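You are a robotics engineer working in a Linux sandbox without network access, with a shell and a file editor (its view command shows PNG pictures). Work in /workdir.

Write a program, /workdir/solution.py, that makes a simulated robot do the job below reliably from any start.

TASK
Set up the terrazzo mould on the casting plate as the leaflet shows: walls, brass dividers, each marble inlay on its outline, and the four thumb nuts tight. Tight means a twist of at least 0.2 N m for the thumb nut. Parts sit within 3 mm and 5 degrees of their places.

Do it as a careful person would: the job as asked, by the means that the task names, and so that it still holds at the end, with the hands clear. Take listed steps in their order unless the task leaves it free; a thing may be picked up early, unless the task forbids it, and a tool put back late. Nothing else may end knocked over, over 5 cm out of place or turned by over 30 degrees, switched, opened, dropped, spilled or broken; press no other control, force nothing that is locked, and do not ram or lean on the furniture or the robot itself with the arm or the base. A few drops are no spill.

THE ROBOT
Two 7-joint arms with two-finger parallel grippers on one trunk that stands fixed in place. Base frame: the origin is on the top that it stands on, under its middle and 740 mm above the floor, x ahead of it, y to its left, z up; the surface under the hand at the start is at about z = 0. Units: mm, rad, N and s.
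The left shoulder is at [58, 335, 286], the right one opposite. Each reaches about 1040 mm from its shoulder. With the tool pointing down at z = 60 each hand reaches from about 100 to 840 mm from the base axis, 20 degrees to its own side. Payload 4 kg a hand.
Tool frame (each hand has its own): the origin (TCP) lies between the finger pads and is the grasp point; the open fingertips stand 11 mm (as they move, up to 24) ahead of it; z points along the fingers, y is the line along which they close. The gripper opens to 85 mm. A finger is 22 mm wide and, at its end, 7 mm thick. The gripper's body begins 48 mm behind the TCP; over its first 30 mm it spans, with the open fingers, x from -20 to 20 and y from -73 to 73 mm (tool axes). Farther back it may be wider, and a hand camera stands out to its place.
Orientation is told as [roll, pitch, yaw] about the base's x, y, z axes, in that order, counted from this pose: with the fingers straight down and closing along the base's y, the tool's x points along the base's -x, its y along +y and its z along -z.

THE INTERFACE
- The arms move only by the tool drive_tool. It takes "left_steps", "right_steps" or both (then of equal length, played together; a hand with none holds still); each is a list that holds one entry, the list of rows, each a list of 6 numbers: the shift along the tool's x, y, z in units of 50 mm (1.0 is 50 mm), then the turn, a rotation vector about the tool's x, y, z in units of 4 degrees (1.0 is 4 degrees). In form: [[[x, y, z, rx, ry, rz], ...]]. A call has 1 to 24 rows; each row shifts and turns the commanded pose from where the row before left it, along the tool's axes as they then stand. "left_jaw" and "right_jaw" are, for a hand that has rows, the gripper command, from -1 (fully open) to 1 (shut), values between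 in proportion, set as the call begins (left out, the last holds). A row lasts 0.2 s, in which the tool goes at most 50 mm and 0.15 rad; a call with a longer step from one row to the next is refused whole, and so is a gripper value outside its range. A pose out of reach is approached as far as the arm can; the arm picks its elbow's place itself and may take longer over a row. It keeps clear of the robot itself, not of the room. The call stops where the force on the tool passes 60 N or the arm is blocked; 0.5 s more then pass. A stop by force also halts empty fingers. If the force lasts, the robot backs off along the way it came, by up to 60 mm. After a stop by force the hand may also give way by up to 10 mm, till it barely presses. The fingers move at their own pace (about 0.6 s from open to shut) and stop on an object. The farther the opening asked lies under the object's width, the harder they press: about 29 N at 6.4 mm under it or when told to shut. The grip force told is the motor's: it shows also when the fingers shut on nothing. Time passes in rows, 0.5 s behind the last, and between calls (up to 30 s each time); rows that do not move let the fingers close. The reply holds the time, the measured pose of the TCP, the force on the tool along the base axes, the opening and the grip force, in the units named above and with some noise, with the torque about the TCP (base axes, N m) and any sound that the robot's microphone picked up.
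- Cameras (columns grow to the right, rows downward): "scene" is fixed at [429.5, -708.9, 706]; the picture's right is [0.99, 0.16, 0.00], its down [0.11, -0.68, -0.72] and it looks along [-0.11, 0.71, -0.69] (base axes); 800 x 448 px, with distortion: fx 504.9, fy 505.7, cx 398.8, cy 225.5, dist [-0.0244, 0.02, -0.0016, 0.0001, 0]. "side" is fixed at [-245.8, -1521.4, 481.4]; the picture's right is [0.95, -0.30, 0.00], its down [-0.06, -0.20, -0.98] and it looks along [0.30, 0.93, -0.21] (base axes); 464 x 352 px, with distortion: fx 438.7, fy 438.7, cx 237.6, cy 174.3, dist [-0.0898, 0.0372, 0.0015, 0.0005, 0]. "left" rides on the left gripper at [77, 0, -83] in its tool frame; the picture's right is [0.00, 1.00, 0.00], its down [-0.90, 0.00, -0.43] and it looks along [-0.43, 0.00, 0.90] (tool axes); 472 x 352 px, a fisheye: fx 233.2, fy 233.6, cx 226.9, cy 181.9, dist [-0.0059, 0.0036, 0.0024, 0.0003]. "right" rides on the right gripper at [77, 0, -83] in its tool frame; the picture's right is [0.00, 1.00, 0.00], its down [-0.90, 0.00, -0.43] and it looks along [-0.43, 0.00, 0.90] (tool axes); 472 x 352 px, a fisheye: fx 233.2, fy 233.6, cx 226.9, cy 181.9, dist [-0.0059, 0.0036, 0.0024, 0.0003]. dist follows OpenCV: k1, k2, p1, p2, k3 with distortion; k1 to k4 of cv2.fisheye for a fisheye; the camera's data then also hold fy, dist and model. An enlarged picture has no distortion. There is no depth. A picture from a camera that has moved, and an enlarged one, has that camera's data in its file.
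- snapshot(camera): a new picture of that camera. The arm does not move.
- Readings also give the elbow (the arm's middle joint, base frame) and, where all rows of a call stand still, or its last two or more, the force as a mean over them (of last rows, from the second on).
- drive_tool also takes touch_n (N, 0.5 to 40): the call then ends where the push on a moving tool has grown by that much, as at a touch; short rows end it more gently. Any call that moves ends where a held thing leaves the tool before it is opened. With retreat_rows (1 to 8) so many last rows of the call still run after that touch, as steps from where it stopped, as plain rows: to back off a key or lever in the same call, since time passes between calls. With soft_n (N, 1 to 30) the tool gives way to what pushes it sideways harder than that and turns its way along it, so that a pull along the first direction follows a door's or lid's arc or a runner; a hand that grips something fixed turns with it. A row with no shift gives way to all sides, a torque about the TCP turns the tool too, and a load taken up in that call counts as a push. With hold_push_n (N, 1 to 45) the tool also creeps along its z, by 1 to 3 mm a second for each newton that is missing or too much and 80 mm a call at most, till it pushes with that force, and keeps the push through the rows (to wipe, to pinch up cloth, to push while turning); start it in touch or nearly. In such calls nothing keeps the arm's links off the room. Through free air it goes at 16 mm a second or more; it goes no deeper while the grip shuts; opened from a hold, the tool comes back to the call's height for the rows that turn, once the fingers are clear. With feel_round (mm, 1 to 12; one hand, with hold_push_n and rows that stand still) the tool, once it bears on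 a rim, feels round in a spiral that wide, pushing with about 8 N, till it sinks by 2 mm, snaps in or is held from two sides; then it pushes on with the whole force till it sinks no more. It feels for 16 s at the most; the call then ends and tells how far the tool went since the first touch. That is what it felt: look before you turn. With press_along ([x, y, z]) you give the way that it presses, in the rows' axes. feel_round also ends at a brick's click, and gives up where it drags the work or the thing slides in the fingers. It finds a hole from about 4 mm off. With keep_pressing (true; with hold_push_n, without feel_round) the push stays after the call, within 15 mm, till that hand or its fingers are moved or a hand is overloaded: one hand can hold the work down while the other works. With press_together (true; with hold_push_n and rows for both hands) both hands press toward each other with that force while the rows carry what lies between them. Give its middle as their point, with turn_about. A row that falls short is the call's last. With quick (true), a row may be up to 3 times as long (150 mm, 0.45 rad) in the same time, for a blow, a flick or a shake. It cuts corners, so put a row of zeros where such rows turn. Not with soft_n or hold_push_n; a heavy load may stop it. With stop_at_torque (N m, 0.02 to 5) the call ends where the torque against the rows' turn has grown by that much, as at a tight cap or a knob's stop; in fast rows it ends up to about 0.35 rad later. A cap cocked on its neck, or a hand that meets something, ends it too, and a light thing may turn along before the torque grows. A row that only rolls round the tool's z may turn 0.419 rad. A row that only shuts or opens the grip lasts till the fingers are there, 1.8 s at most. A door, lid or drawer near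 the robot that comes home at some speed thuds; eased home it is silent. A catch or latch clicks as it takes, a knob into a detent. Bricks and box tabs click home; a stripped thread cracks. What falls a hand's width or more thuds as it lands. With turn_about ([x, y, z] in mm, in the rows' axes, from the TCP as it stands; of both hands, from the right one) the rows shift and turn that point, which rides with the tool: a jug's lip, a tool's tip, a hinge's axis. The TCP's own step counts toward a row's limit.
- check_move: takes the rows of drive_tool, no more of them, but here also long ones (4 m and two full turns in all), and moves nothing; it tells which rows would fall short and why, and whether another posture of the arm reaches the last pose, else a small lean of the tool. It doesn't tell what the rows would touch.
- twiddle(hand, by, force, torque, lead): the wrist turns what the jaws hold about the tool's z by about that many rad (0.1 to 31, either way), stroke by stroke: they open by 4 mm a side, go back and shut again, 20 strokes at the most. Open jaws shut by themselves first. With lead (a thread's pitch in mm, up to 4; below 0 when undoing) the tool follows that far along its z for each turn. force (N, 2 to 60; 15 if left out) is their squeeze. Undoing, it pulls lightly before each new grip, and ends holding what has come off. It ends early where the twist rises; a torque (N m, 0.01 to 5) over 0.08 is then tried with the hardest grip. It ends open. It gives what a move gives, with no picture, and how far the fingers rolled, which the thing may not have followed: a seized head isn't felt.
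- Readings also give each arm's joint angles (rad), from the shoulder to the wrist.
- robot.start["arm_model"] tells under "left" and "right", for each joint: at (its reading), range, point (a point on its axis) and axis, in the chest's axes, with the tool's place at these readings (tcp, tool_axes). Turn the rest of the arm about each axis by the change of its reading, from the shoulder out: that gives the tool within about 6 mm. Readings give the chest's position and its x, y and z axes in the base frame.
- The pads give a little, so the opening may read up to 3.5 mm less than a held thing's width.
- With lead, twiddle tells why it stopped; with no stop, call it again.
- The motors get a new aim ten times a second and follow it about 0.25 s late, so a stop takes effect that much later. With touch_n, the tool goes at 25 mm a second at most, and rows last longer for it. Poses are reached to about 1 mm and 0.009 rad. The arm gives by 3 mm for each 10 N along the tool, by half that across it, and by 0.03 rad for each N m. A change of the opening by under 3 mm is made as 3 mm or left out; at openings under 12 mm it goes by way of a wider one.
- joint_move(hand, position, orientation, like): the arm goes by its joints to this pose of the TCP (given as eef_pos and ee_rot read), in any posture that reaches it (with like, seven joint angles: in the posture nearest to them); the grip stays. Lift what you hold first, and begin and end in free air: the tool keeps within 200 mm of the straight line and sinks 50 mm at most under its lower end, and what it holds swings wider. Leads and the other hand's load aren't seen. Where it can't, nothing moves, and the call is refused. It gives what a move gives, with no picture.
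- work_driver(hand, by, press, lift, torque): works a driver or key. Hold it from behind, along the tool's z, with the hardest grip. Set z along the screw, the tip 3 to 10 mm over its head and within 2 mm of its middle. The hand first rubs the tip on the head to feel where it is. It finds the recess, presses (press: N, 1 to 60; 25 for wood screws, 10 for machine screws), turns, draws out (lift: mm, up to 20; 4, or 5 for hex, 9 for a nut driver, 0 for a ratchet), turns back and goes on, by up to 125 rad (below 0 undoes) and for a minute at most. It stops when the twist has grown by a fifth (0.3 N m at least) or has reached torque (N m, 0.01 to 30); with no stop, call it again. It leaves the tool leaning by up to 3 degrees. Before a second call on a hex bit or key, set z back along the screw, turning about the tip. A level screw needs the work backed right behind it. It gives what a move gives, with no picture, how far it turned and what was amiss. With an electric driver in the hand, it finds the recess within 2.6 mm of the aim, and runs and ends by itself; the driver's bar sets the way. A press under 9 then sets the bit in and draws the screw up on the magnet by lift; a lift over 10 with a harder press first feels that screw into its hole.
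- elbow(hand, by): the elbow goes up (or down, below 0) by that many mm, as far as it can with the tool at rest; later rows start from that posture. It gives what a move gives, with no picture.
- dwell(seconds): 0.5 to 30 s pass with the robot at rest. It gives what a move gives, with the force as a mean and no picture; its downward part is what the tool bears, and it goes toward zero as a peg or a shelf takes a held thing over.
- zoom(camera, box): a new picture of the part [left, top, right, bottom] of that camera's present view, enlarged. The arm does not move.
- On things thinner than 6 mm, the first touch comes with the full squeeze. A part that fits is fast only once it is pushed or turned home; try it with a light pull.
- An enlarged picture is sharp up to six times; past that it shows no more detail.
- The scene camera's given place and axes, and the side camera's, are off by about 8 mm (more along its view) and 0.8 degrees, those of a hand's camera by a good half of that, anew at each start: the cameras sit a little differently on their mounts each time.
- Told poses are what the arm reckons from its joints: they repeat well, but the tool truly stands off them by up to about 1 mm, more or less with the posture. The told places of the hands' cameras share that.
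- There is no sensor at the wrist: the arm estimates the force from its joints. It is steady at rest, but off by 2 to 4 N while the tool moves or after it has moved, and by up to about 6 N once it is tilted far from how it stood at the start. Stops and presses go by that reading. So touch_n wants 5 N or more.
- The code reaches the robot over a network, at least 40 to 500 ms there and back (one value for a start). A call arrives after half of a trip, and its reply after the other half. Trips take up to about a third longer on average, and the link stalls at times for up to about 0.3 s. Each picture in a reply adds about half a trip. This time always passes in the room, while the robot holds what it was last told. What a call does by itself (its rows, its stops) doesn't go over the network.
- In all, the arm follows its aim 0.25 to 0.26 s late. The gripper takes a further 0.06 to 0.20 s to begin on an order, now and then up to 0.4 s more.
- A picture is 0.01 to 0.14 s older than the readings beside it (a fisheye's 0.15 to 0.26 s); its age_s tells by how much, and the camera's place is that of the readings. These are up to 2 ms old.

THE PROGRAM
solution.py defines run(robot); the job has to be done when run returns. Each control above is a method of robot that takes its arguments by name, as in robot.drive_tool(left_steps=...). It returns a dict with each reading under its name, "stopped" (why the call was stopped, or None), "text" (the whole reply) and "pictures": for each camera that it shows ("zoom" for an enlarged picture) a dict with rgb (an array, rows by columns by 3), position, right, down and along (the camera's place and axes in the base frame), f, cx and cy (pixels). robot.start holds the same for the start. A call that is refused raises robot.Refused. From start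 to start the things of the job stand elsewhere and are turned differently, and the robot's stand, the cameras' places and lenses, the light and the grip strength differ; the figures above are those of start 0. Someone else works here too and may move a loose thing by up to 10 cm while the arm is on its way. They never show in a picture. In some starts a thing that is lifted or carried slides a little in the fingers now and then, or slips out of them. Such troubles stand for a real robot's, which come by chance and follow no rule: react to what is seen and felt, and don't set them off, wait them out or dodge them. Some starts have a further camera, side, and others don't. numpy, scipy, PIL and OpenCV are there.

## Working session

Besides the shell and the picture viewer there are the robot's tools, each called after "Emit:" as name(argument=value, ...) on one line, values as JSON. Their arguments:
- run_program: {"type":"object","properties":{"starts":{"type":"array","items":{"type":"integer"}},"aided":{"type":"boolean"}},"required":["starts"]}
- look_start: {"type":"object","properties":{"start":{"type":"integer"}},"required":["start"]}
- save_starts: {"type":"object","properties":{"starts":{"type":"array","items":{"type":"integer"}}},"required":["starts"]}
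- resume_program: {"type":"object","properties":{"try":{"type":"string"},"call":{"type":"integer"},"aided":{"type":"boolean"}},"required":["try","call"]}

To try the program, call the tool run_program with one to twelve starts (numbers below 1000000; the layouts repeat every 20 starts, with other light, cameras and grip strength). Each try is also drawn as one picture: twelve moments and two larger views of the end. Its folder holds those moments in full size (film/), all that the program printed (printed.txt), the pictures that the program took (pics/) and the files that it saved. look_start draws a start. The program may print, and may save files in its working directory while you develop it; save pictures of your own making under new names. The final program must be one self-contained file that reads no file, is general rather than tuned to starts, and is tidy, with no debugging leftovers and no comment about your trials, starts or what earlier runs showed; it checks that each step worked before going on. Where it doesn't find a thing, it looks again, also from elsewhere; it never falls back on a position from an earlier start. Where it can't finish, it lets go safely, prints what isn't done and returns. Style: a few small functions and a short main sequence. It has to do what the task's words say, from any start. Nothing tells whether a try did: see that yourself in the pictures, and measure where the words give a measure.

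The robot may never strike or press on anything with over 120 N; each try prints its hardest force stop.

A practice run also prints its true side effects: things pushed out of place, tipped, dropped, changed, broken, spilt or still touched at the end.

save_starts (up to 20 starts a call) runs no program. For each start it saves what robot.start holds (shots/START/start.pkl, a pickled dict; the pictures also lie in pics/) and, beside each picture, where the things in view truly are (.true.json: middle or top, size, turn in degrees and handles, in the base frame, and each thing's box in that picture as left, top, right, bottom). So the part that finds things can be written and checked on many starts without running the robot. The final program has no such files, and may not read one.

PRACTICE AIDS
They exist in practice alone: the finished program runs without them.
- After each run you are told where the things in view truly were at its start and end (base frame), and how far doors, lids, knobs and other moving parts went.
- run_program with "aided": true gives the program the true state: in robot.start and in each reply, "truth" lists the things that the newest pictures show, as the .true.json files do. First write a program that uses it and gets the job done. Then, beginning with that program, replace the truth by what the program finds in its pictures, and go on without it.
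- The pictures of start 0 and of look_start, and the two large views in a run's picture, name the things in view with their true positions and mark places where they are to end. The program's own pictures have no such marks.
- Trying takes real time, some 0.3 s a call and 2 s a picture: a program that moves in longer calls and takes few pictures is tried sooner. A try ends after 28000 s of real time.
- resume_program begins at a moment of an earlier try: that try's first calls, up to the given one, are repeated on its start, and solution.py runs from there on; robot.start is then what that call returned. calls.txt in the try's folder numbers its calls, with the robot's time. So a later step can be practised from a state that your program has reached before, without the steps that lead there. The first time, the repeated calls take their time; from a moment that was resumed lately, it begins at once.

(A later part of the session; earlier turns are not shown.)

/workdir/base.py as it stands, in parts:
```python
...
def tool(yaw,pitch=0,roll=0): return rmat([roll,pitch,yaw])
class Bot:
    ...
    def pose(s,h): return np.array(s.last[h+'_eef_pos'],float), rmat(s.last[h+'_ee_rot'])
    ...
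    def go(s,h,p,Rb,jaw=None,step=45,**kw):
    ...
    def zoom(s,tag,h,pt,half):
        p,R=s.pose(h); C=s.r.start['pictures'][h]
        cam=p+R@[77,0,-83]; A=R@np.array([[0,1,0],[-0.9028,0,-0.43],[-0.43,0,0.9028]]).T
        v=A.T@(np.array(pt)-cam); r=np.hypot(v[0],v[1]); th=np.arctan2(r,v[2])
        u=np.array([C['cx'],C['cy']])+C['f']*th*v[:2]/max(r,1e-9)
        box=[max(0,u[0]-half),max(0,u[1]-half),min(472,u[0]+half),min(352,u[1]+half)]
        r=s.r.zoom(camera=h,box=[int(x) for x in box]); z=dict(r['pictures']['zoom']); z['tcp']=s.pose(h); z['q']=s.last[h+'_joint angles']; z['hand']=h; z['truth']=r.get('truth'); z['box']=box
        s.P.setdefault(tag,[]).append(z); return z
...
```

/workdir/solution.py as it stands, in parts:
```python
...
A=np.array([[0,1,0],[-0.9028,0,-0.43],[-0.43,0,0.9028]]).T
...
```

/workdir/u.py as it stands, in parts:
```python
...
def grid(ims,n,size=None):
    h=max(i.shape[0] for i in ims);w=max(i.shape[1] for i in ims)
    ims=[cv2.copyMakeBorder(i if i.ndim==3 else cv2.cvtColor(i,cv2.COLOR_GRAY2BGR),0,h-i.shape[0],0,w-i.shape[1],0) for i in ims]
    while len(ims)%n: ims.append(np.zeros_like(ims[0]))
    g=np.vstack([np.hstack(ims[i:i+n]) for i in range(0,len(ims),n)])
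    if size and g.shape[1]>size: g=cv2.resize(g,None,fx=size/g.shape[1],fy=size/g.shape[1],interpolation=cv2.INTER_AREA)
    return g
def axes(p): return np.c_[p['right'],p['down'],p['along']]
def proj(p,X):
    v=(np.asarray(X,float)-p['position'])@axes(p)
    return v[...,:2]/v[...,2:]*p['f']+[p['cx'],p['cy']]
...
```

View /workdir/v/a.png

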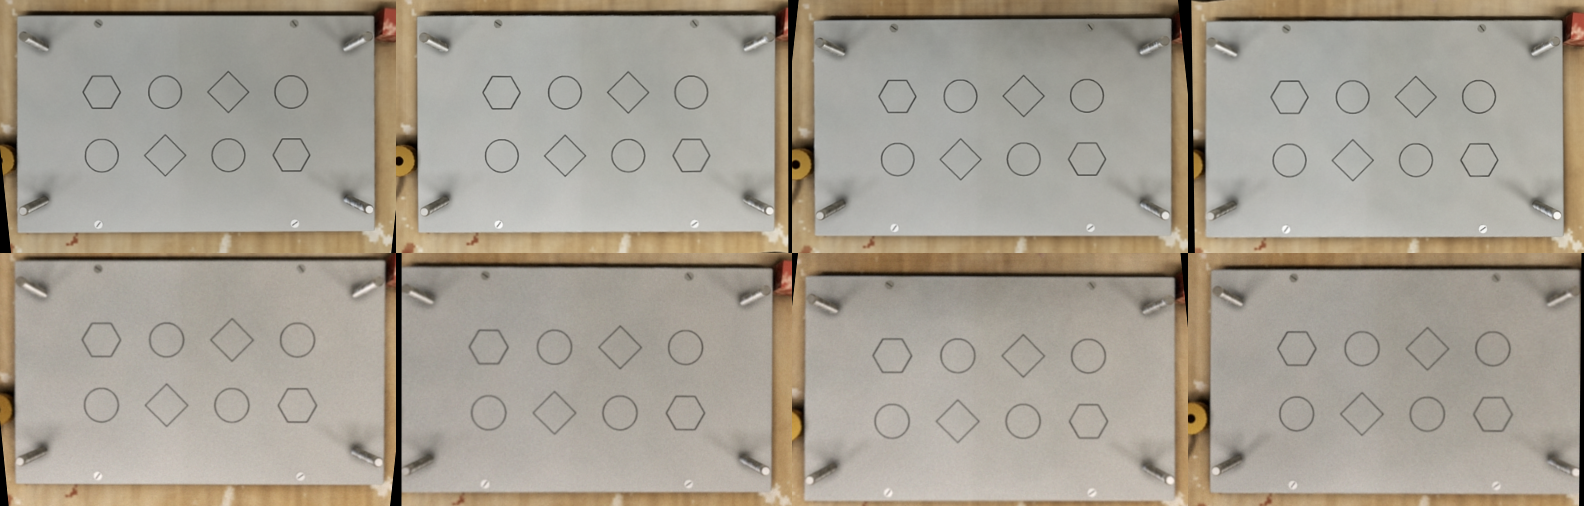

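```bash
cd /workdir; cat > ba.py <<'E'
from u import *
from scipy.optimize import least_squares
from scipy.spatial.transform import Rotation as Rot
from scipy.ndimage import map_coordinates, gaussian_filter
np.set_printoptions(precision=3,suppress=True,linewidth=150)
P=pickle.load(open('runs/004_start0/P.pkl','rb'))
pics=P['right']+P['left']+P['close']
def poly(n,r,a0,k):
    a=a0+np.arange(n+1)*2*np.pi/n; V=np.c_[np.cos(a),np.sin(a)]*r
    t=(np.arange(k)+1)/(k+1) if n>8 else np.linspace(.2,.8,k)
    pts=(V[:-1,None]*(1-t[:,None])+V[1:,None]*t[:,None]).reshape(-1,2); T=np.repeat(V[1:]-V[:-1],k,0)
    return pts,T/np.linalg.norm(T,axis=1)[:,None]
def circ(r,n=24):
    a=np.arange(n)*2*np.pi/n; return np.c_[np.cos(a),np.sin(a)]*r,np.c_[-np.sin(a),np.cos(a)]
def model(g):
    x,y,z,yaw,px,py,rc,rh,rs=g; X=[];T=[]
    for sx in (1,-1):
        for j,k in enumerate('hcsc'):
            p,t={'h':poly(6,rh,np.pi/2,4),'c':circ(rc),'s':poly(4,rs,0,6)}[k]
            X.append(p+[sx*px/2,sx*(1.5-j)*py]);T.append(t)
    X=np.vstack(X);T=np.vstack(T);R=Rot.from_rotvec([0,0,yaw]).as_matrix()
    return np.c_[X,np.zeros(len(X))]@R.T+[x,y,z],np.c_[T,np.zeros(len(X))]@R.T
def corr(p,m):
    q=dict(p);A=axes(p);q['position']=p['position']+A@m[:3];A=A@Rot.from_rotvec(m[3:6]).as_matrix()
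    q['right'],q['down'],q['along']=A.T;q['f']=p['f']*(1+m[6]);return q
def ridge(p,q,X,T,rng):
    g=p.setdefault('g',gaussian_filter(p['rgb'].mean(2),1.0))
    u=proj(q,X);t=proj(q,X+T*.1)-u;t/=np.linalg.norm(t,axis=1)[:,None];n=np.c_[-t[:,1],t[:,0]]
    s=np.arange(-rng,rng+.1,.25);pts=u[:,None]+s[None,:,None]*n[:,None]
    v=map_coordinates(g,[pts[...,1],pts[...,0]],order=3,cval=np.nan,prefilter=False)
    ok=np.isfinite(v).all(1);v=np.nan_to_num(v);i=v.argmin(1);ok&=(i>2)&(i<len(s)-3)&(np.median(v,1)-v.min(1)>4)&(v.min(1)>30)
    i=np.clip(i,1,len(s)-2);r=np.arange(len(v));a,b,c=v[r,i-1],v[r,i],v[r,i+1]
    d=s[i]+.25*(a-c)/(2*(a-2*b+c)+1e-9)
    return ok,u+d[:,None]*n,n
g0=np.array([385,0,10,0,58.5,58.5,15,17.3,19.])
# rough per picture alignment
obs=[]
for p in pics:
    gr=gaussian_filter(p['rgb'].mean(2),1.0);dk=gaussian_filter(np.clip(cv2.medianBlur(gr.astype(np.uint8),15)-gr,0,15),2)
    best=None
    for z in (0,5,10,15,20,25):
        g=g0.copy();g[2]=z;X,T=model(g);u=proj(p,X)
        for dx in range(-40,41,2):
            for dy in range(-40,41,2):
                uu=np.round(u+[dx,dy]).astype(int);k=((uu>=0)&(uu<472)).all(1);sc=dk[uu[k,1],uu[k,0]].sum()
                if best is None or sc>best[0]: best=(sc,z,dx,dy)
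    g=g0.copy();g[2]=best[1];X,T=model(g);q=dict(p,cx=p['cx']+best[2],cy=p['cy']+best[3]);obs.append(ridge(p,q,X,T,6))
def run(usef,x):
  global obs
  for it in range(3):
    def ms(x,p):
        m=x[9:16].copy() if p['hand']=='right' else x[16:23].copy(); m[6]*=usef; return m
    def res(x,sep=False):
        X,T=model(x[:9]);o=[((proj(corr(p,ms(x,p)),X)-u)*n).sum(1)[ok]*np.linalg.norm(p['position']-x[:3])/p['f'] for p,(ok,u,n) in zip(pics,obs)]
        return o if sep else np.concatenate(o+[x[[15,22]]*1e-3])
    x=least_squares(res,x,loss='soft_l1',f_scale=.3,x_scale='jac').x
    X,T=model(x[:9]);obs=[ridge(p,corr(p,ms(x,p)),X,T,5) for p in pics]
  print(x[:9],'\n',x[9:16]*[1,1,1,1e3,1e3,1e3,1e3],'\n',x[16:]*[1,1,1,1e3,1e3,1e3,1e3]);print(np.array([np.sqrt(np.median(r**2)) for r in res(x,True)]))
  return x
x=run(0,np.r_[g0,np.zeros(14)]);pickle.dump(x,open('x0.pkl','wb'));run(1,x)
E
python3 ba.py
```

```text
[384.864  -0.325  15.817   0.     58.046  58.003  14.947  17.062  18.911] 
 [-1.058  1.269 -9.082  4.489 -2.54   1.643  0.   ] 
 [-3.265 -4.773  1.415  7.967 10.675  0.301  0.   ]
[0.855 0.756 1.146 0.396 0.105 0.314 0.278 0.314 0.245 0.297 0.632 0.398 0.612 0.786 0.332 0.067 0.069 0.108 0.224 0.109 0.084 0.336 0.253 0.179
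 0.142 0.398]
[384.866  -0.33   15.871   0.     58.047  58.006  14.946  17.063  18.912] 
 [-1.07   0.991 -7.336  3.562 -2.542  1.778 -6.591] 
 [-3.269 -4.784  1.409  7.897 10.693  0.298 -0.235]
[0.832 0.774 1.12  0.396 0.101 0.333 0.28  0.315 0.242 0.297 0.633 0.388 0.593 0.797 0.327 0.067 0.07  0.115 0.223 0.107 0.084 0.334 0.248 0.176
 0.147 0.402]
```

```bash
cd /workdir; cat >> ba.py <<'E'
S=pickle.load(open('shots/0/start.pkl','rb'))
def fk(h,q):
    M=S['arm_model'][h];R=np.eye(3);t=np.zeros(3);ax=[];pt=[]
    for a,p,q0,qi in zip(M['axis'],M['point'],M['at'],q):
        a=R@np.array(a)/np.linalg.norm(a);p=R@p+t;ax.append(a);pt.append(p+S['chest position']);D=Rot.from_rotvec(a*(qi-q0)).as_matrix();R=D@R;t=D@(t-p)+p
    return R@M['tcp']+t+S['chest position'],np.array(ax),np.array(pt)
for p in pics: p['fk']=fk(p['hand'],p['q'])
print(np.array([p['fk'][0]-p['tcp'][0] for p in pics])[:14].T)
def kin(p,dq):
    _,ax,pt=p['fk'];q=dict(p);w=dq@ax;q['position']=p['position']+(np.cross(ax,p['position']-pt)*dq[:,None]).sum(0)
    q['right'],q['down'],q['along']=(Rot.from_rotvec(w).as_matrix()@axes(p)).T;return q
X,T=model(x[:9])
for p,(ok,u,n) in zip(pics,obs):
    m=x[9:16] if p['hand']=='right' else x[16:23];q=corr(p,m)
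    r=least_squares(lambda d:((proj(q,model(x[:9]+np.r_[d,0,0,0,0,0])[0])-u)*n).sum(1)[ok],np.zeros(4),loss='soft_l1',f_scale=.3,x_scale='jac')
    print(p['hand'],ok.sum(),r.x*[1,1,1,1e3],np.median(abs(r.fun)).round(2))
y=np.r_[x,np.zeros(14)]
def cam(y,p):
    k=p['hand']=='left';m=y[9+7*k:16+7*k].copy();m[6]=0;return corr(kin(p,y[23+7*k:30+7*k]),m)
for it in range(3):
    def res(y,sep=False):
        X,T=model(y[:9]);o=[((proj(cam(y,p),X)-u)*n).sum(1)[ok]*np.linalg.norm(p['position']-x[:3])/p['f'] for p,(ok,u,n) in zip(pics,obs)]
        return o if sep else np.concatenate(o+[y[[15,22]],y[23:]*200])
    y=least_squares(res,y,loss='soft_l1',f_scale=.3,x_scale='jac').x
    X,T=model(y[:9]);obs=[ridge(p,cam(y,p),X,T,5) for p in pics]
print(y[:9],'\n',y[9:16]*[1,1,1,1e3,1e3,1e3,1e3],'\n',y[16:23]*[1,1,1,1e3,1e3,1e3,1e3],'\n',y[23:]*1e3);print(np.array([np.sqrt(np.median(r**2)) for r in res(y,True)]))
pickle.dump((y,[cam(y,p) for p in pics]),open('y0.pkl','wb'))
E
python3 ba.py | tail -n +11
```

```text
[[-0.361 -0.408 -0.302  0.137  0.273  0.247 -0.422 -0.117 -0.048  0.374 -0.068 -0.066  0.197 -0.722]
 [ 0.689 -0.098 -0.158  0.407 -0.97   0.181 -0.452 -0.397  0.555  0.192 -0.039 -0.268  0.534 -0.618]
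 [-0.184 -0.459 -0.042  0.536  0.122  0.535 -0.222  0.495  0.071  0.47  -0.101  0.477  0.389  0.605]]
right 192 [1.232 0.192 0.116 0.04 ] 0.1
right 192 [ 0.961  0.401  0.222 -0.127] 0.09
right 192 [ 1.371  0.609 -0.153  0.681] 0.06
right 192 [ 0.49   0.34   0.128 -0.009] 0.07
right 192 [-0.153  0.105 -0.114 -1.412] 0.08
right 192 [0.507 0.402 0.451 0.91 ] 0.13
right 192 [ 0.421 -0.051 -0.308  2.316] 0.14
left 192 [-0.411 -0.154 -0.337  0.096] 0.07
left 192 [-0.15  -0.378  0.849 -0.261] 0.05
left 192 [-0.434  0.009  0.001 -0.118] 0.05
left 192 [-0.89   0.094 -0.253 -0.244] 0.05
left 192 [-0.152 -0.557  0.015 -0.34 ] 0.06
left 192 [-0.812  0.349  0.048  0.479] 0.06
left 192 [-1.199  0.414 -0.723  1.099] 0.08
left 16 [ 0.614 -0.149 -0.9   -1.758] 0.03
left 44 [-0.061 -0.091  0.081  0.232] 0.11
left 40 [-0.053  0.098 -0.645 -1.208] 0.12
left 21 [ 27.907  19.749  15.008 386.637] 0.08
left 33 [ 0.191 -0.136 -0.531 -0.659] 0.07
left 96 [ 0.081 -0.127 -0.32  -0.123] 0.19
left 86 [ 0.06  -0.057  0.269 -0.375] 0.12
left 48 [ 0.341 -0.217  0.031  0.587] 0.14
left 17 [  42.242    0.34    18.095 -421.44 ] 0.1
left 41 [ 0.195  0.167  0.02  -0.233] 0.19
left 41 [-0.14  -0.058  0.004  0.342] 0.07
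left 19 [-0.046 -0.215  0.378 -3.359] 0.05
[384.451   0.666  16.19    0.003  58.002  57.982  14.939  17.037  18.911] 
 [ 0.377 -0.597 -9.89  -1.85  -6.725  1.596 -0.   ] 
 [-3.577 -4.854  1.03   7.491 12.322 -0.575  0.   ] 
 [ 5.293  1.799  1.932 -0.964  0.107  1.184 -0.68  -1.263 -2.209  0.736  3.293 -0.25  -1.729  0.4  ]
[0.225 0.053 0.465 0.291 0.108 0.103 0.158 0.126 0.137 0.074 0.045 0.077 0.219 0.478 0.343 0.19  0.294 0.249 0.267 0.071 0.06  0.233 0.314 0.11
 0.175 0.679]
```

```bash
cd /workdir; cat base.py > solution.py; cat >> solution.py <<'E'
import sys
def run(robot):
    so=sys.stdout; sys.stdout=open('log.txt','w')
    b=Bot(robot)
    def shot(tag,h,pt,d,yaw,pitch=.26,half=42):
        R=tool(yaw,pitch); ray=R@np.array([-0.26,0,0.966])
        p=np.array(pt)-d*ray-R@[77,0,-83]
        if np.linalg.norm(p-b.pose(h)[0])>100: b.go(h,b.pose(h)[0]*[1,1,0]+[0,0,150],b.pose(h)[1]); b.go(h,p*[1,1,0]+[0,0,150],R)
        b.go(h,p,R); b.last=robot.dwell(seconds=.5); b.zoom(tag,h,pt,half)
    b.go('left',[400,300,200],tool(1.57))
    u=np.array([np.cos(np.radians(1)),np.sin(np.radians(1)),0])
    for s in (-130,-58,0,130): shot('wall','left',np.array([379,230,28])+u*s,180,1.57)
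    for s in (-120,0): shot('wallside','left',np.array([379,220,14])+u*s,200,1.57,-.55)
    u=np.array([np.cos(np.radians(167)),np.sin(np.radians(167)),0])
    for s in (-50,0,50): shot('end','left',np.array([374,435,28])+u*s,180,1.57)
    shot('endside','left',[374,435,14],200,1.35,-.55,75)
    shot('nut','left',[512,437,12],170,1.57)
    shot('nut','left',[512,437,8],200,1.57,-.7)
    b.go('left',[400,400,250],tool(1.57))
    for x,y in ((455,-141),(315,-141)):
        shot('stud','right',[x,y,50],190,-1.57)
    shot('stud','right',[315,-141,36],200,-1.57,-.6)
    for x in (369-105,369,369+58): shot('long','right',[x,-230,30],180,-1.57)
    shot('longside','right',[369-70,-230,18],200,-1.57,-.6,75)
    shot('shortside','right',[385,-270,18],200,-1.57,-.45,75)
    shot('rack','right',[385,-290,18],260,-1.57,.26,90)
    pickle.dump(b.P,open('P.pkl','wb'))
    sys.stdout.close(); sys.stdout=so
E
python3 - <<'E'
import json,glob,collections
c=collections.Counter()
for f in glob.glob('/workdir/shots/*/pics/*.true.json'):
    for x in json.load(open(f))['things']: c[(x['name'],tuple(x['size']),tuple(x['foot_top_z']),x['tilt'])]+=1
for k,v in c.items(): print(k,v)
E
```

```text
('side wall', (306.0, 24.0, 28.0), (0.0, 28.0), 0) 160
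('end wall', (123.0, 10.0, 28.0), (0.0, 28.0), 0) 160
('long divider', (238.0, 3.0, 24.0), (0.0, 24.0), 0) 40
('short divider', (123.0, 3.0, 24.0), (6.0, 30.0), 0) 240
('round inlay', (26.0, 26.0, 24.0), (0.0, 24.0), 0) 320
('square inlay', (24.0, 24.0, 24.0), (0.0, 24.0), 0) 160
('hexagon inlay', (30.0, 26.0, 24.0), (0.0, 24.0), 0) 160
('long divider', (238.0, 3.0, 24.0), (6.0, 30.0), 0) 40
```

Emit:
run_program(starts=[0])

```text
start 0: the program ran to its end; ended at 103 s after 95 calls; force stops 0; side effects: none; picture: runs/007_start0/film.png
truly, at the start (base frame, mm): side wall middle [379.0, 230.0, 14.0], turned -179.0 degrees; end wall middle [374.0, 435.0, 14.0], turned 167.0 degrees; side wall middle [389.0, 295.0, 14.0], turned -179.0 degrees; end wall middle [188.0, 465.0, 14.0], turned 68.0 degrees; long divider middle [369.0, -230.0, 18.0], turned 0.0 degrees; short divider middle [385.0, -270.0, 18.0], turned 0.0 degrees; short divider middle [385.0, -310.0, 18.0], turned 0.0 degrees; short divider middle [385.0, -350.0, 18.0], turned 0.0 degrees; round inlay middle [91.0, 84.0, 12.0], turned -120.0 degrees; round inlay middle [196.0, 297.0, 12.0], turned -168.0 degrees; square inlay middle [220.0, -1.0, 12.0], turned -170.0 degrees; square inlay middle [476.0, -180.0, 12.0], turned 85.0 degrees; round inlay middle [246.0, -281.0, 12.0], turned 109.0 degrees; round inlay middle [534.0, 166.0, 12.0], turned 52.0 degrees; hexagon inlay middle [145.0, -132.0, 12.0], turned 134.0 degrees; hexagon inlay middle [161.0, 132.0, 12.0], turned -43.0 degrees
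truly, at the end (base frame, mm): side wall middle [379.0, 230.0, 14.0], turned -179.0 degrees; end wall middle [374.0, 435.0, 14.0], turned 167.0 degrees; side wall middle [389.0, 295.0, 14.0], turned -179.0 degrees; end wall middle [188.0, 465.0, 14.0], turned 68.0 degrees; long divider middle [369.0, -230.0, 18.0], turned 0.0 degrees; short divider middle [385.0, -270.0, 18.0], turned 0.0 degrees; short divider middle [385.0, -310.0, 18.0], turned 0.0 degrees; short divider middle [385.0, -350.0, 18.0], turned 0.0 degrees; round inlay middle [91.0, 84.0, 12.0], turned -120.0 degrees; round inlay middle [196.0, 297.0, 12.0], turned -168.0 degrees; square inlay middle [220.0, -1.0, 12.0], turned -170.0 degrees; square inlay middle [476.0, -180.0, 12.0], turned 85.0 degrees; round inlay middle [246.0, -281.0, 12.0], turned 109.0 degrees; round inlay middle [534.0, 166.0, 12.0], turned 52.0 degrees; hexagon inlay middle [145.0, -132.0, 12.0], turned 134.0 degrees; hexagon inlay middle [161.0, 132.0, 12.0], turned -43.0 degrees
```

```bash
cd /workdir; python3 - <<'E'
from u import *
P=pickle.load(open('runs/007_start0/P.pkl','rb'))
ims=[]
for k in ('wall','wallside','end','endside','nut','stud','long','longside','shortside'):
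    ims+=[p['rgb'][::-1,::-1,::-1] for p in P[k]]
cv2.imwrite('v/a.png',grid(ims,5,1800))
E
```

```text
(no output)
```

View /workdir/v/a.png

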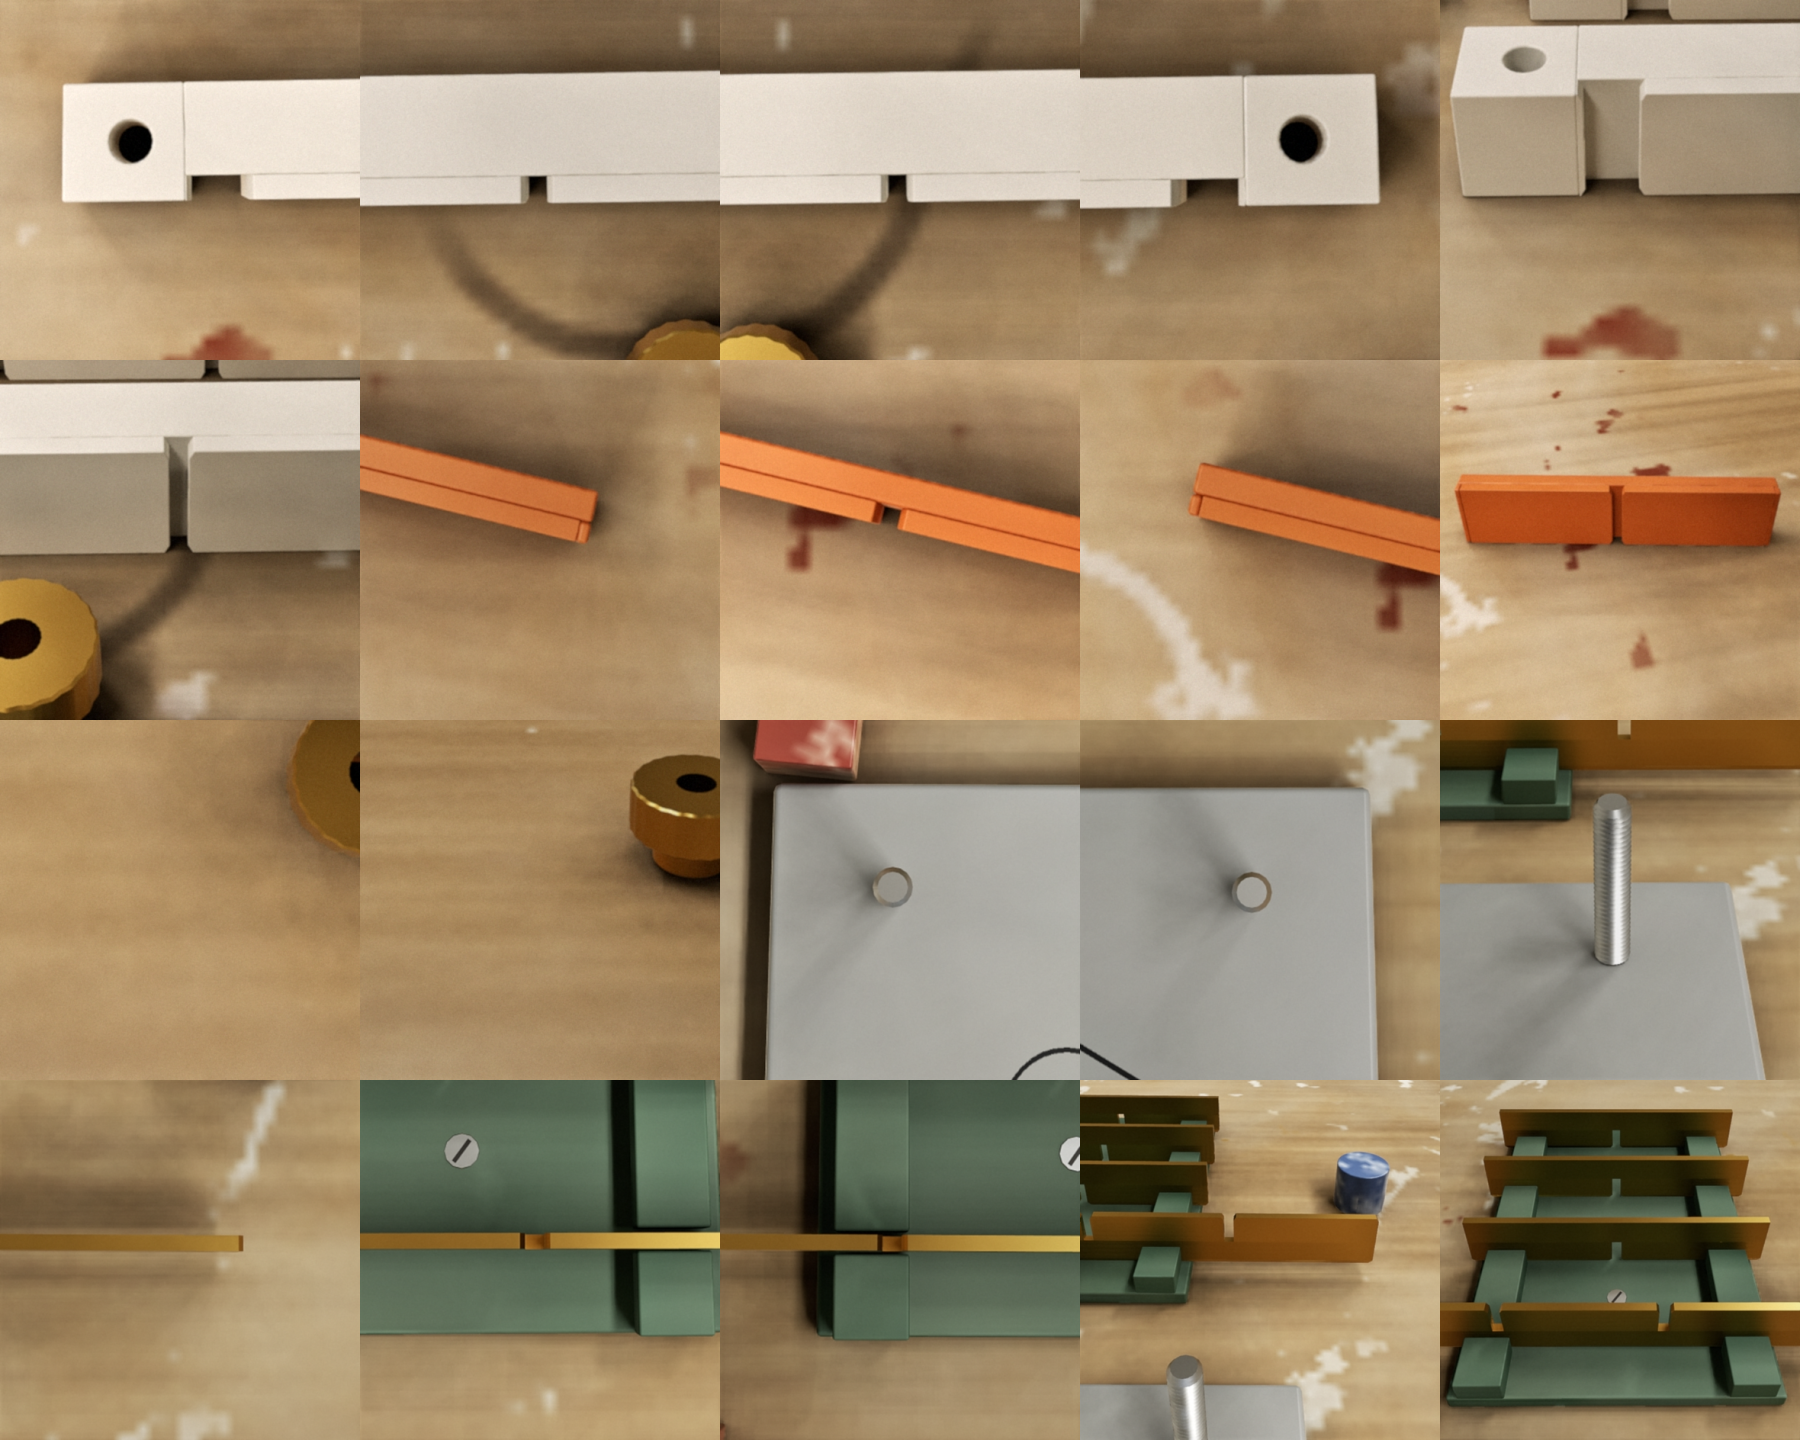

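```bash
cd /workdir; cat >> u.py <<'E'
from scipy.spatial.transform import Rotation as Rot
np.set_printoptions(precision=3,suppress=True,linewidth=150)
def corr(p,m):
    q=dict(p);A=axes(p);q['position']=p['position']+A@m[:3];A=A@Rot.from_rotvec(m[3:6]).as_matrix()
    q['right'],q['down'],q['along']=A.T;return q
def plane(p,o,e1,e2,a,b,s,step=5):
    us=np.arange(a[0],a[1],1/s); vs=np.arange(b[1],b[0],-1/s)
    X=np.array(o)+us[None,:,None]*np.array(e1)+vs[:,None,None]*np.array(e2)
    u=proj(p,X).astype(np.float32); im=cv2.remap(p['rgb'],u[...,0],u[...,1],cv2.INTER_CUBIC)[...,::-1].copy()
    for x in range(int(np.ceil(a[0])),int(a[1])):
        c=int(round((x-a[0])*s)); cv2.line(im,(c,0),(c,10 if x%step==0 else 4),(255,0,0))
        if x%step==0:
            cv2.putText(im,str(x),(c-8,22),0,.35,(255,0,0))
            for y in range(int(np.ceil(b[0]/step))*step,int(b[1]),step): cv2.circle(im,(c,int(round((b[1]-y)*s))),1,(255,0,0),-1)
    for y in range(int(np.ceil(b[0])),int(b[1])):
        c=int(round((b[1]-y)*s)); cv2.line(im,(0,c),(10 if y%step==0 else 4,c),(255,0,0))
        if y%step==0: cv2.putText(im,str(y),(11,c+4),0,.35,(255,0,0))
    return im
E
python3 - <<'E'
from u import *
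P=pickle.load(open('runs/007_start0/P.pkl','rb'));x=pickle.load(open('x0.pkl','rb'))
P={k:[corr(p,x[9:15] if p['hand']=='right' else x[16:22]) for p in v] for k,v in P.items()}
d=lambda a:np.array([np.cos(np.radians(a)),np.sin(np.radians(a)),0]);Z=[0,0,1]
s=10
ims=[plane(P['wall'][0],[379,230,28],d(1),d(91),(-156,-112),(-17,17),s),plane(P['wall'][3],[379,230,28],d(1),d(91),(112,156),(-17,17),s),
plane(P['wall'][1],[379,230,28],d(1),d(91),(-80,-36),(-17,17),s),plane(P['end'][1],[374,435,28],d(167),d(257),(-22,22),(-17,17),s),
plane(P['wallside'][0],[379,218,0],d(1),Z,(-156,-112),(-2,32),s),plane(P['wallside'][1],[379,218,0],d(1),Z,(-22,22),(-2,32),s),
plane(P['stud'][0],[385,0,58],d(0),d(90),(48,92),(-158,-124),s),plane(P['stud'][1],[385,0,58],d(0),d(90),(-92,-48),(-158,-124),s),
plane(P['stud'][2],[385,-141,0],d(0),Z,(-92,-48),(30,64),s),plane(P['longside'][0],[369,-228.5,6],d(0),Z,(-80,-36),(-4,30),s),plane(P['longside'][0],[369,-228.5,6],d(0),Z,(-130,-86),(-4,30),s),plane(P['shortside'][0],[385,-268.5,6],d(0),Z,(-22,22),(-4,30),s)]
cv2.imwrite('v/a.png',grid(ims,4))
E
```

```text
(no output)
```

View /workdir/v/a.png

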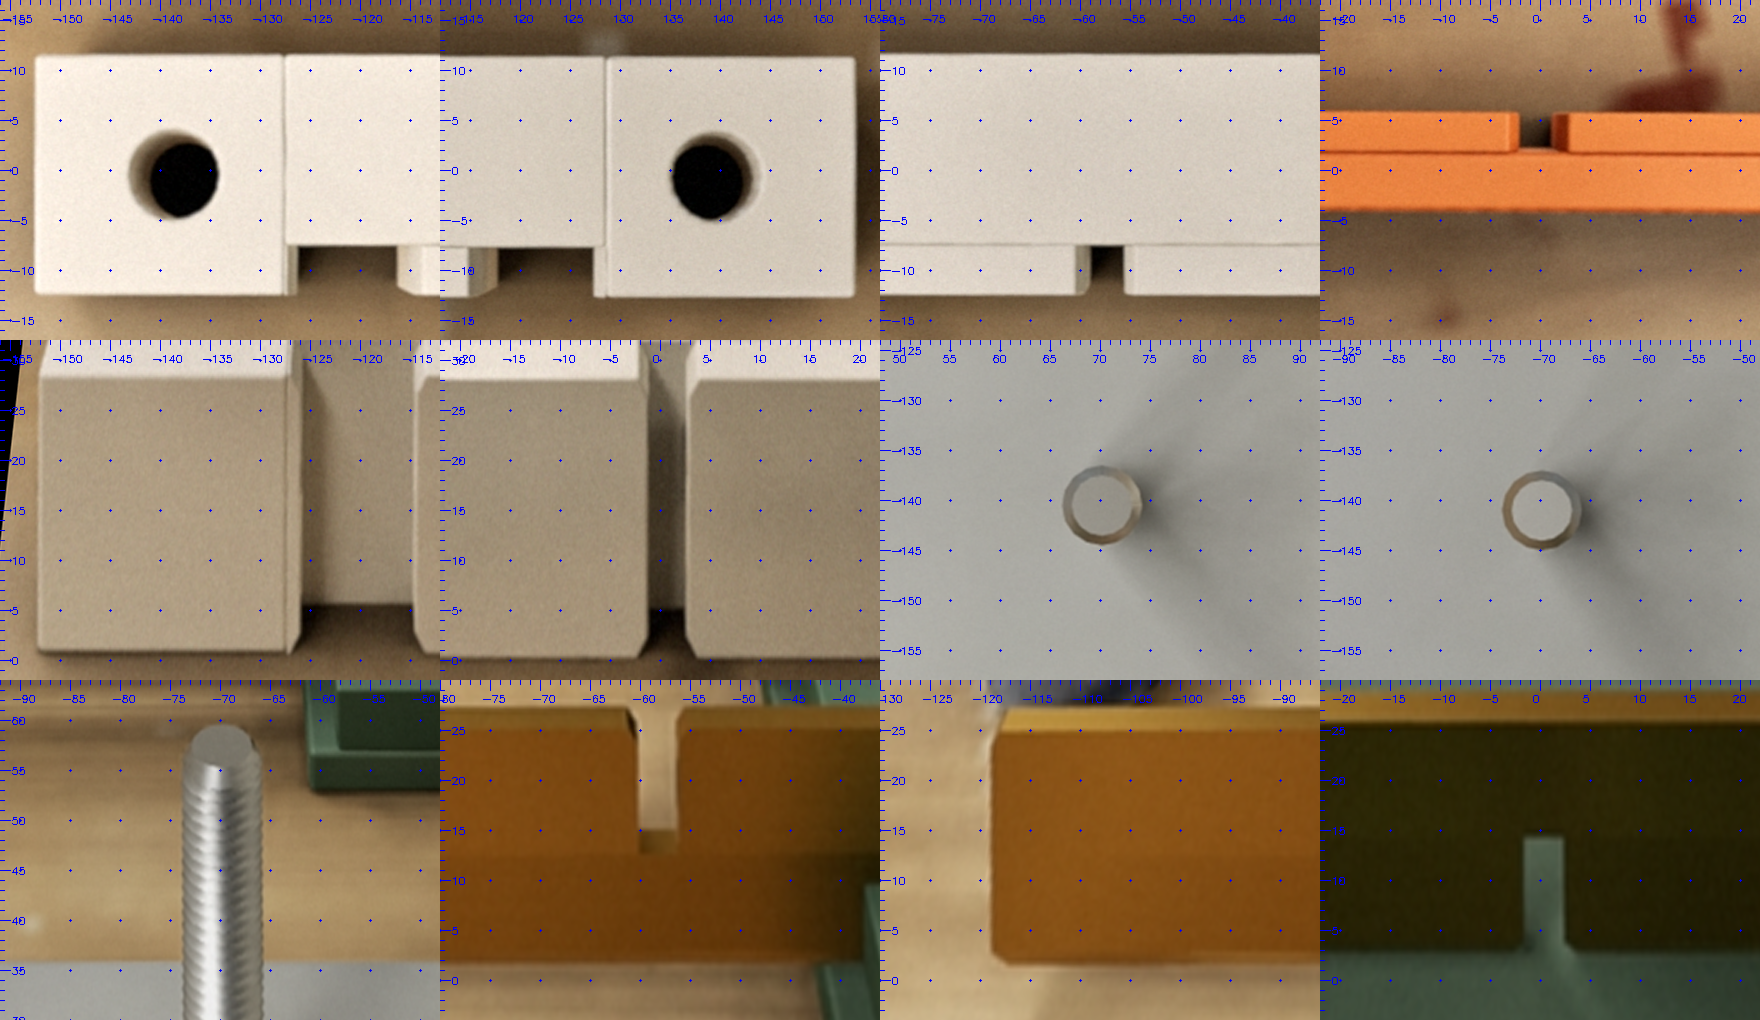

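```bash
cd /workdir; cat base.py > solution.py; cat >> solution.py <<'E'
import sys
def run(robot):
    so=sys.stdout; sys.stdout=open('log.txt','w')
    b=Bot(robot)
    def shot(tag,h,pt,d,yaw,pitch=.26,half=42):
        R=tool(yaw,pitch); ray=R@np.array([-0.26,0,0.966])
        p=np.array(pt)-d*ray-R@[77,0,-83]
        b.go(h,p,R); b.last=robot.dwell(seconds=.5); b.zoom(tag,h,pt,half)
    S=robot.start['pictures']['scene']
    def sc(tag,pt,half):
        v=(np.array(pt)-S['position'])@np.c_[S['right'],S['down'],S['along']]; u=v[:2]/v[2]*S['f']+[S['cx'],S['cy']]
        z=dict(robot.zoom(camera='scene',box=[int(u[0]-half*1.5),int(u[1]-half),int(u[0]+half*1.5),int(u[1]+half)])['pictures']['zoom']); z['tcp']=b.pose('right'); z['gap']=b.last['right_finger_gap']; b.P.setdefault(tag,[]).append(z)
    b.go('left',[400,300,200],tool(1.57))
    shot('nut','left',[528,456,18],170,1.57)
    shot('nut','left',[528,456,9],230,1.57,-.8)
    b.go('left',[400,300,300],tool(1.57))
    shot('env','left',[640,490,50],420,1.2,-.3,90)
    shot('env','left',[640,490,50],330,0.3,-.3,90)
    b.go('left',[400,200,300],tool(1.57))
    shot('env','left',[0,0,50],420,3.14,-.6,90)
    shot('env','left',[0,0,50],420,3.9,-.6,90)
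    b.go('left',[400,400,300],tool(3.14))
    p=S['position']+S['along']*620+S['down']*40
    z=S['down']/np.linalg.norm(S['down']); x=S['along']-z*(z@S['along']); x/=np.linalg.norm(x)
    R=np.c_[x,np.cross(z,x),z]
    b.go('right',p,R)
    for j in (-1,0.25,0.85):
        b.go('right',p,R,jaw=j); b.last=robot.dwell(seconds=1); sc('grip',p-z*45,75); print(j,b.last['right_finger_gap'])
    R=R@Rot.from_rotvec([0,0,1.5708]).as_matrix(); b.go('right',p,R); sc('grip',p-z*90,110)
    for j in (0.7,0.5,0,-.5,-.9): b.go('right',p,R,jaw=j); b.last=robot.dwell(seconds=1); print(j,b.last['right_finger_gap'])
    pickle.dump(b.P,open('P.pkl','wb'))
    sys.stdout.close(); sys.stdout=so
E
```

```text
(no output)
```

Emit:
run_program(starts=[0])

```text
start 0: the program ran to its end; ended at 65 s after 44 calls; force stops 0; side effects: none; picture: runs/008_start0/film.png
truly, at the start (base frame, mm): side wall middle [379.0, 230.0, 14.0], turned -179.0 degrees; end wall middle [374.0, 435.0, 14.0], turned 167.0 degrees; side wall middle [389.0, 295.0, 14.0], turned -179.0 degrees; end wall middle [188.0, 465.0, 14.0], turned 68.0 degrees; long divider middle [369.0, -230.0, 18.0], turned 0.0 degrees; short divider middle [385.0, -270.0, 18.0], turned 0.0 degrees; short divider middle [385.0, -310.0, 18.0], turned 0.0 degrees; short divider middle [385.0, -350.0, 18.0], turned 0.0 degrees; round inlay middle [91.0, 84.0, 12.0], turned -120.0 degrees; round inlay middle [196.0, 297.0, 12.0], turned -168.0 degrees; square inlay middle [220.0, -1.0, 12.0], turned -170.0 degrees; square inlay middle [476.0, -180.0, 12.0], turned 85.0 degrees; round inlay middle [246.0, -281.0, 12.0], turned 109.0 degrees; round inlay middle [534.0, 166.0, 12.0], turned 52.0 degrees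; hexagon inlay middle [145.0, -132.0, 12.0], turned 134.0 degrees; hexagon inlay middle [161.0, 132.0, 12.0], turned -43.0 degrees
truly, at the end (base frame, mm): side wall middle [379.0, 230.0, 14.0], turned -179.0 degrees; end wall middle [374.0, 435.0, 14.0], turned 167.0 degrees; side wall middle [389.0, 295.0, 14.0], turned -179.0 degrees; end wall middle [188.0, 465.0, 14.0], turned 68.0 degrees; long divider middle [369.0, -230.0, 18.0], turned 0.0 degrees; short divider middle [385.0, -270.0, 18.0], turned 0.0 degrees; short divider middle [385.0, -310.0, 18.0], turned 0.0 degrees; short divider middle [385.0, -350.0, 18.0], turned 0.0 degrees; round inlay middle [91.0, 84.0, 12.0], turned -120.0 degrees; round inlay middle [196.0, 297.0, 12.0], turned -168.0 degrees; square inlay middle [220.0, -1.0, 12.0], turned -170.0 degrees; square inlay middle [476.0, -180.0, 12.0], turned 85.0 degrees; round inlay middle [246.0, -281.0, 12.0], turned 109.0 degrees; round inlay middle [534.0, 166.0, 12.0], turned 52.0 degrees; hexagon inlay middle [145.0, -132.0, 12.0], turned 134.0 degrees; hexagon inlay middle [161.0, 132.0, 12.0], turned -43.0 degrees
```

```bash
cd /workdir; grep -v err runs/008_start0/log.txt; python3 - <<'E'
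from u import *
P=pickle.load(open('runs/008_start0/P.pkl','rb'));x=pickle.load(open('x0.pkl','rb'))
g=P['grip']
for p in g: p['rgb']=(255*(p['rgb']/255.)**.55).astype(np.uint8)
ims=[plane(p,p['tcp'][0],p['tcp'][1][:,1],-p['tcp'][1][:,2],(-80,80),(-35,100),3.5,10) for p in g[:3]]
p=g[3];ims.append(plane(p,p['tcp'][0],p['tcp'][1][:,0],-p['tcp'][1][:,2],(-80,144),(-35,220),2,20))
n=[corr(p,x[16:22]) for p in P['nut']]
ims.append(plane(n[0],[528,456,18],[1,0,0],[0,1,0],(-25,25),(-22,22),10))
ims.append(plane(n[1],[528,456,0],[1,0,0],[0,0,1],(-25,25),(-10,34),10))
cv2.imwrite('v/a.png',grid(ims,3))
E
```

```text
-1 85.2
0.25 31.6
0.85 7.2
0.7 13.2
0.5 21.2
0 43.2
-0.5 64.0
-0.9 81.2
```

View /workdir/v/a.png

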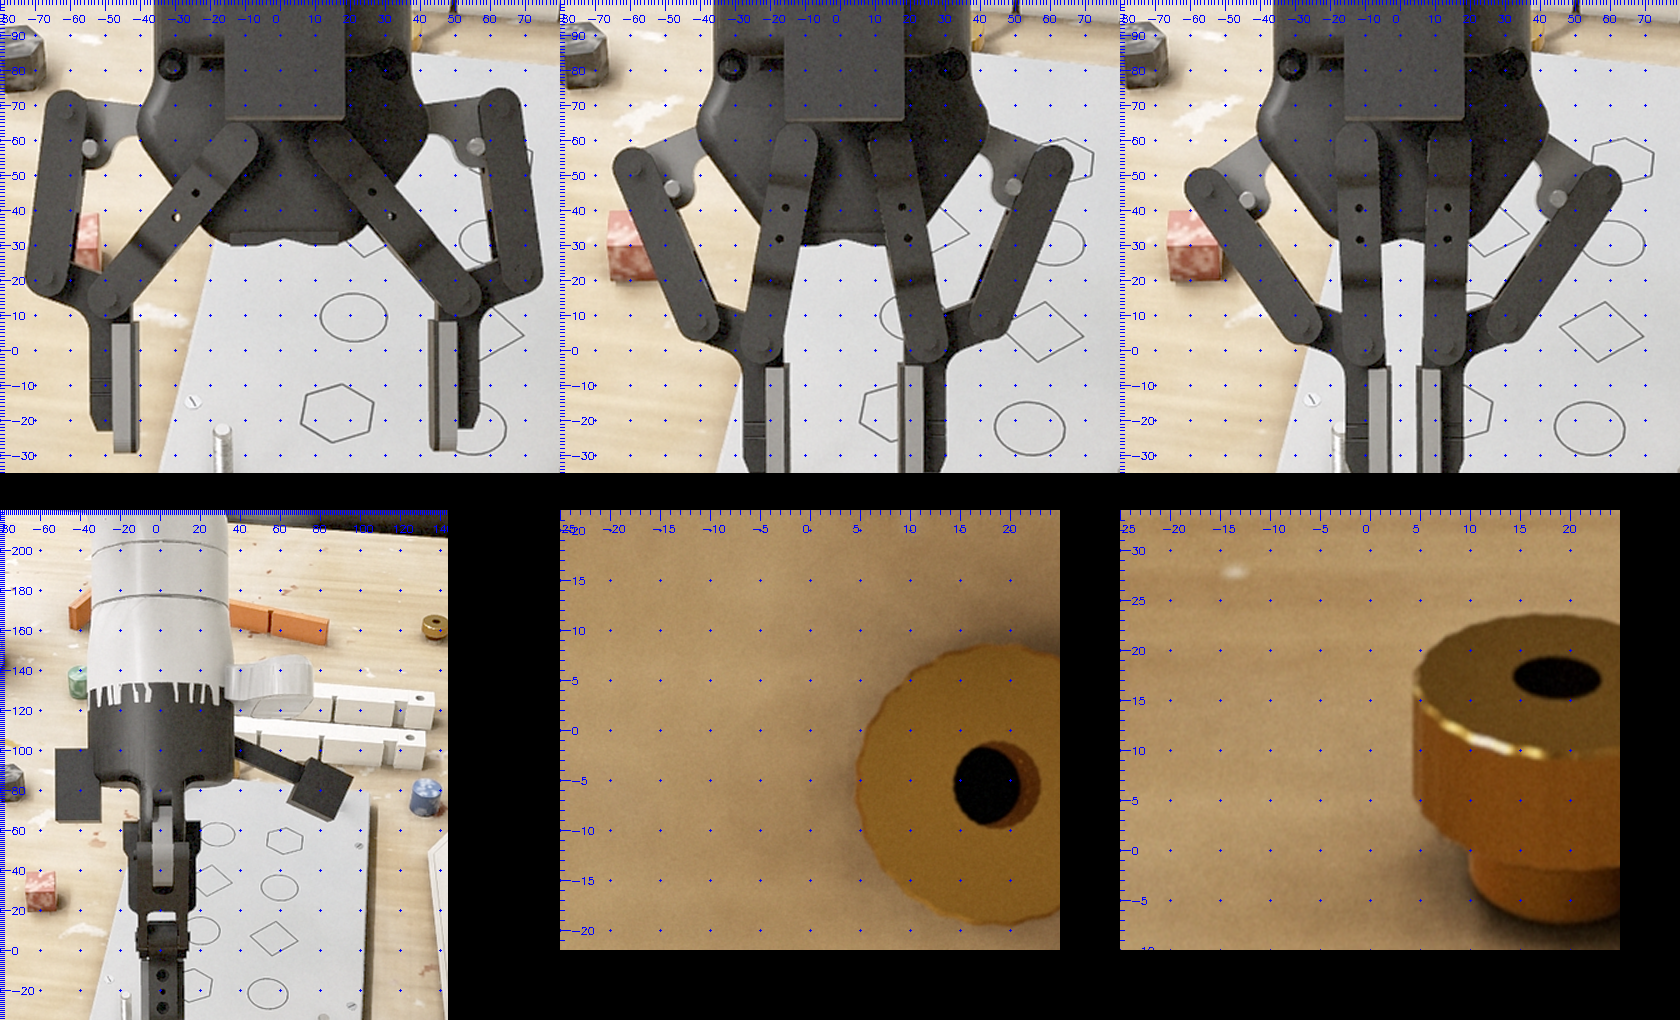

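```bash
cd /workdir; python3 - <<'E'
from u import *
from scipy.optimize import least_squares
P=pickle.load(open('runs/003_start0/P.pkl','rb'));x=pickle.load(open('x0.pkl','rb'))
ps=P['leaf'];lo=np.min([[-p['cx']/p['f'],-p['cy']/p['f']] for p in ps],0);p=corr(ps[0],x[9:15])
uv=(np.array([2150,1577])-np.array([[638,233],[1936,219],[557,1378],[2165,1262]]))/1200+lo
rays=np.c_[uv,np.ones(4)]@axes(p).T;c=p['position']
B=c+rays[2:]*((3-c[2])/rays[2:,2:]);e=(B[1]-B[0])/np.linalg.norm(B[1]-B[0])
f=lambda t:(c+rays[:2]*t[:,None])
t=least_squares(lambda t:(f(t)[1]-f(t)[0])-(B[1]-B[0]),[300,300]).x;print(B,f(t))
P=pickle.load(open('runs/008_start0/P.pkl','rb'));E=[corr(p,x[16:22]) for p in P['env']]
ims=[plane(E[0],[0,0,0],[1,0,0],[0,1,0],(520,800),(400,640),1.6,20),plane(E[1],[0,0,85],[1,0,0],[0,1,0],(520,800),(400,640),1.6,20),plane(E[0],[0,0,85],[1,0,0],[0,1,0],(520,800),(400,640),1.6,20),plane(E[2],[0,0,0],[0,1,0],[0,0,1],(-140,140),(-60,180),1.6,20),plane(E[3],[0,0,0],[1,0,0],[0,1,0],(-160,120),(-120,120),1.6,20),plane(E[3],[0,0,70],[1,0,0],[0,1,0],(-160,120),(-120,120),1.6,20)]
cv2.imwrite('v/a.png',grid(ims,3))
ims=[]
for i in range(20):
    s=pickle.load(open(f'shots/{i}/start.pkl','rb'))
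    T=[x for x in json.load(open(f'shots/{i}/pics/000_right.true.json'))['things'] if x['name']=='short divider']
    x0=T[0]['centre'][0];y0=max(t['centre'][1] for t in T)+270
    p=s['pictures']['right'];xs=np.arange(330,-150,-2.2);ys=np.arange(200,-350,-2.2)
    X=np.stack(np.broadcast_arrays(xs[:,None]+x0,ys[None]+y0,3),-1);v=(X-p['position'])@axes(p);r=np.hypot(v[...,0],v[...,1]);th=np.arctan2(r,v[...,2])
    u=(v[...,:2]*(th/r)[...,None]*p['f']+[p['cx'],p['cy']]).astype(np.float32);ims.append(cv2.remap(p['rgb'],u[...,0],u[...,1],cv2.INTER_CUBIC)[...,::-1])
cv2.imwrite('v/b.png',grid(ims,7))
E
```

```text
[[ 536.681  103.899    3.   ]
 [ 564.074 -320.937    3.   ]] [[ 692.085  113.787  264.787]
 [ 719.126 -311.062  262.768]]
```

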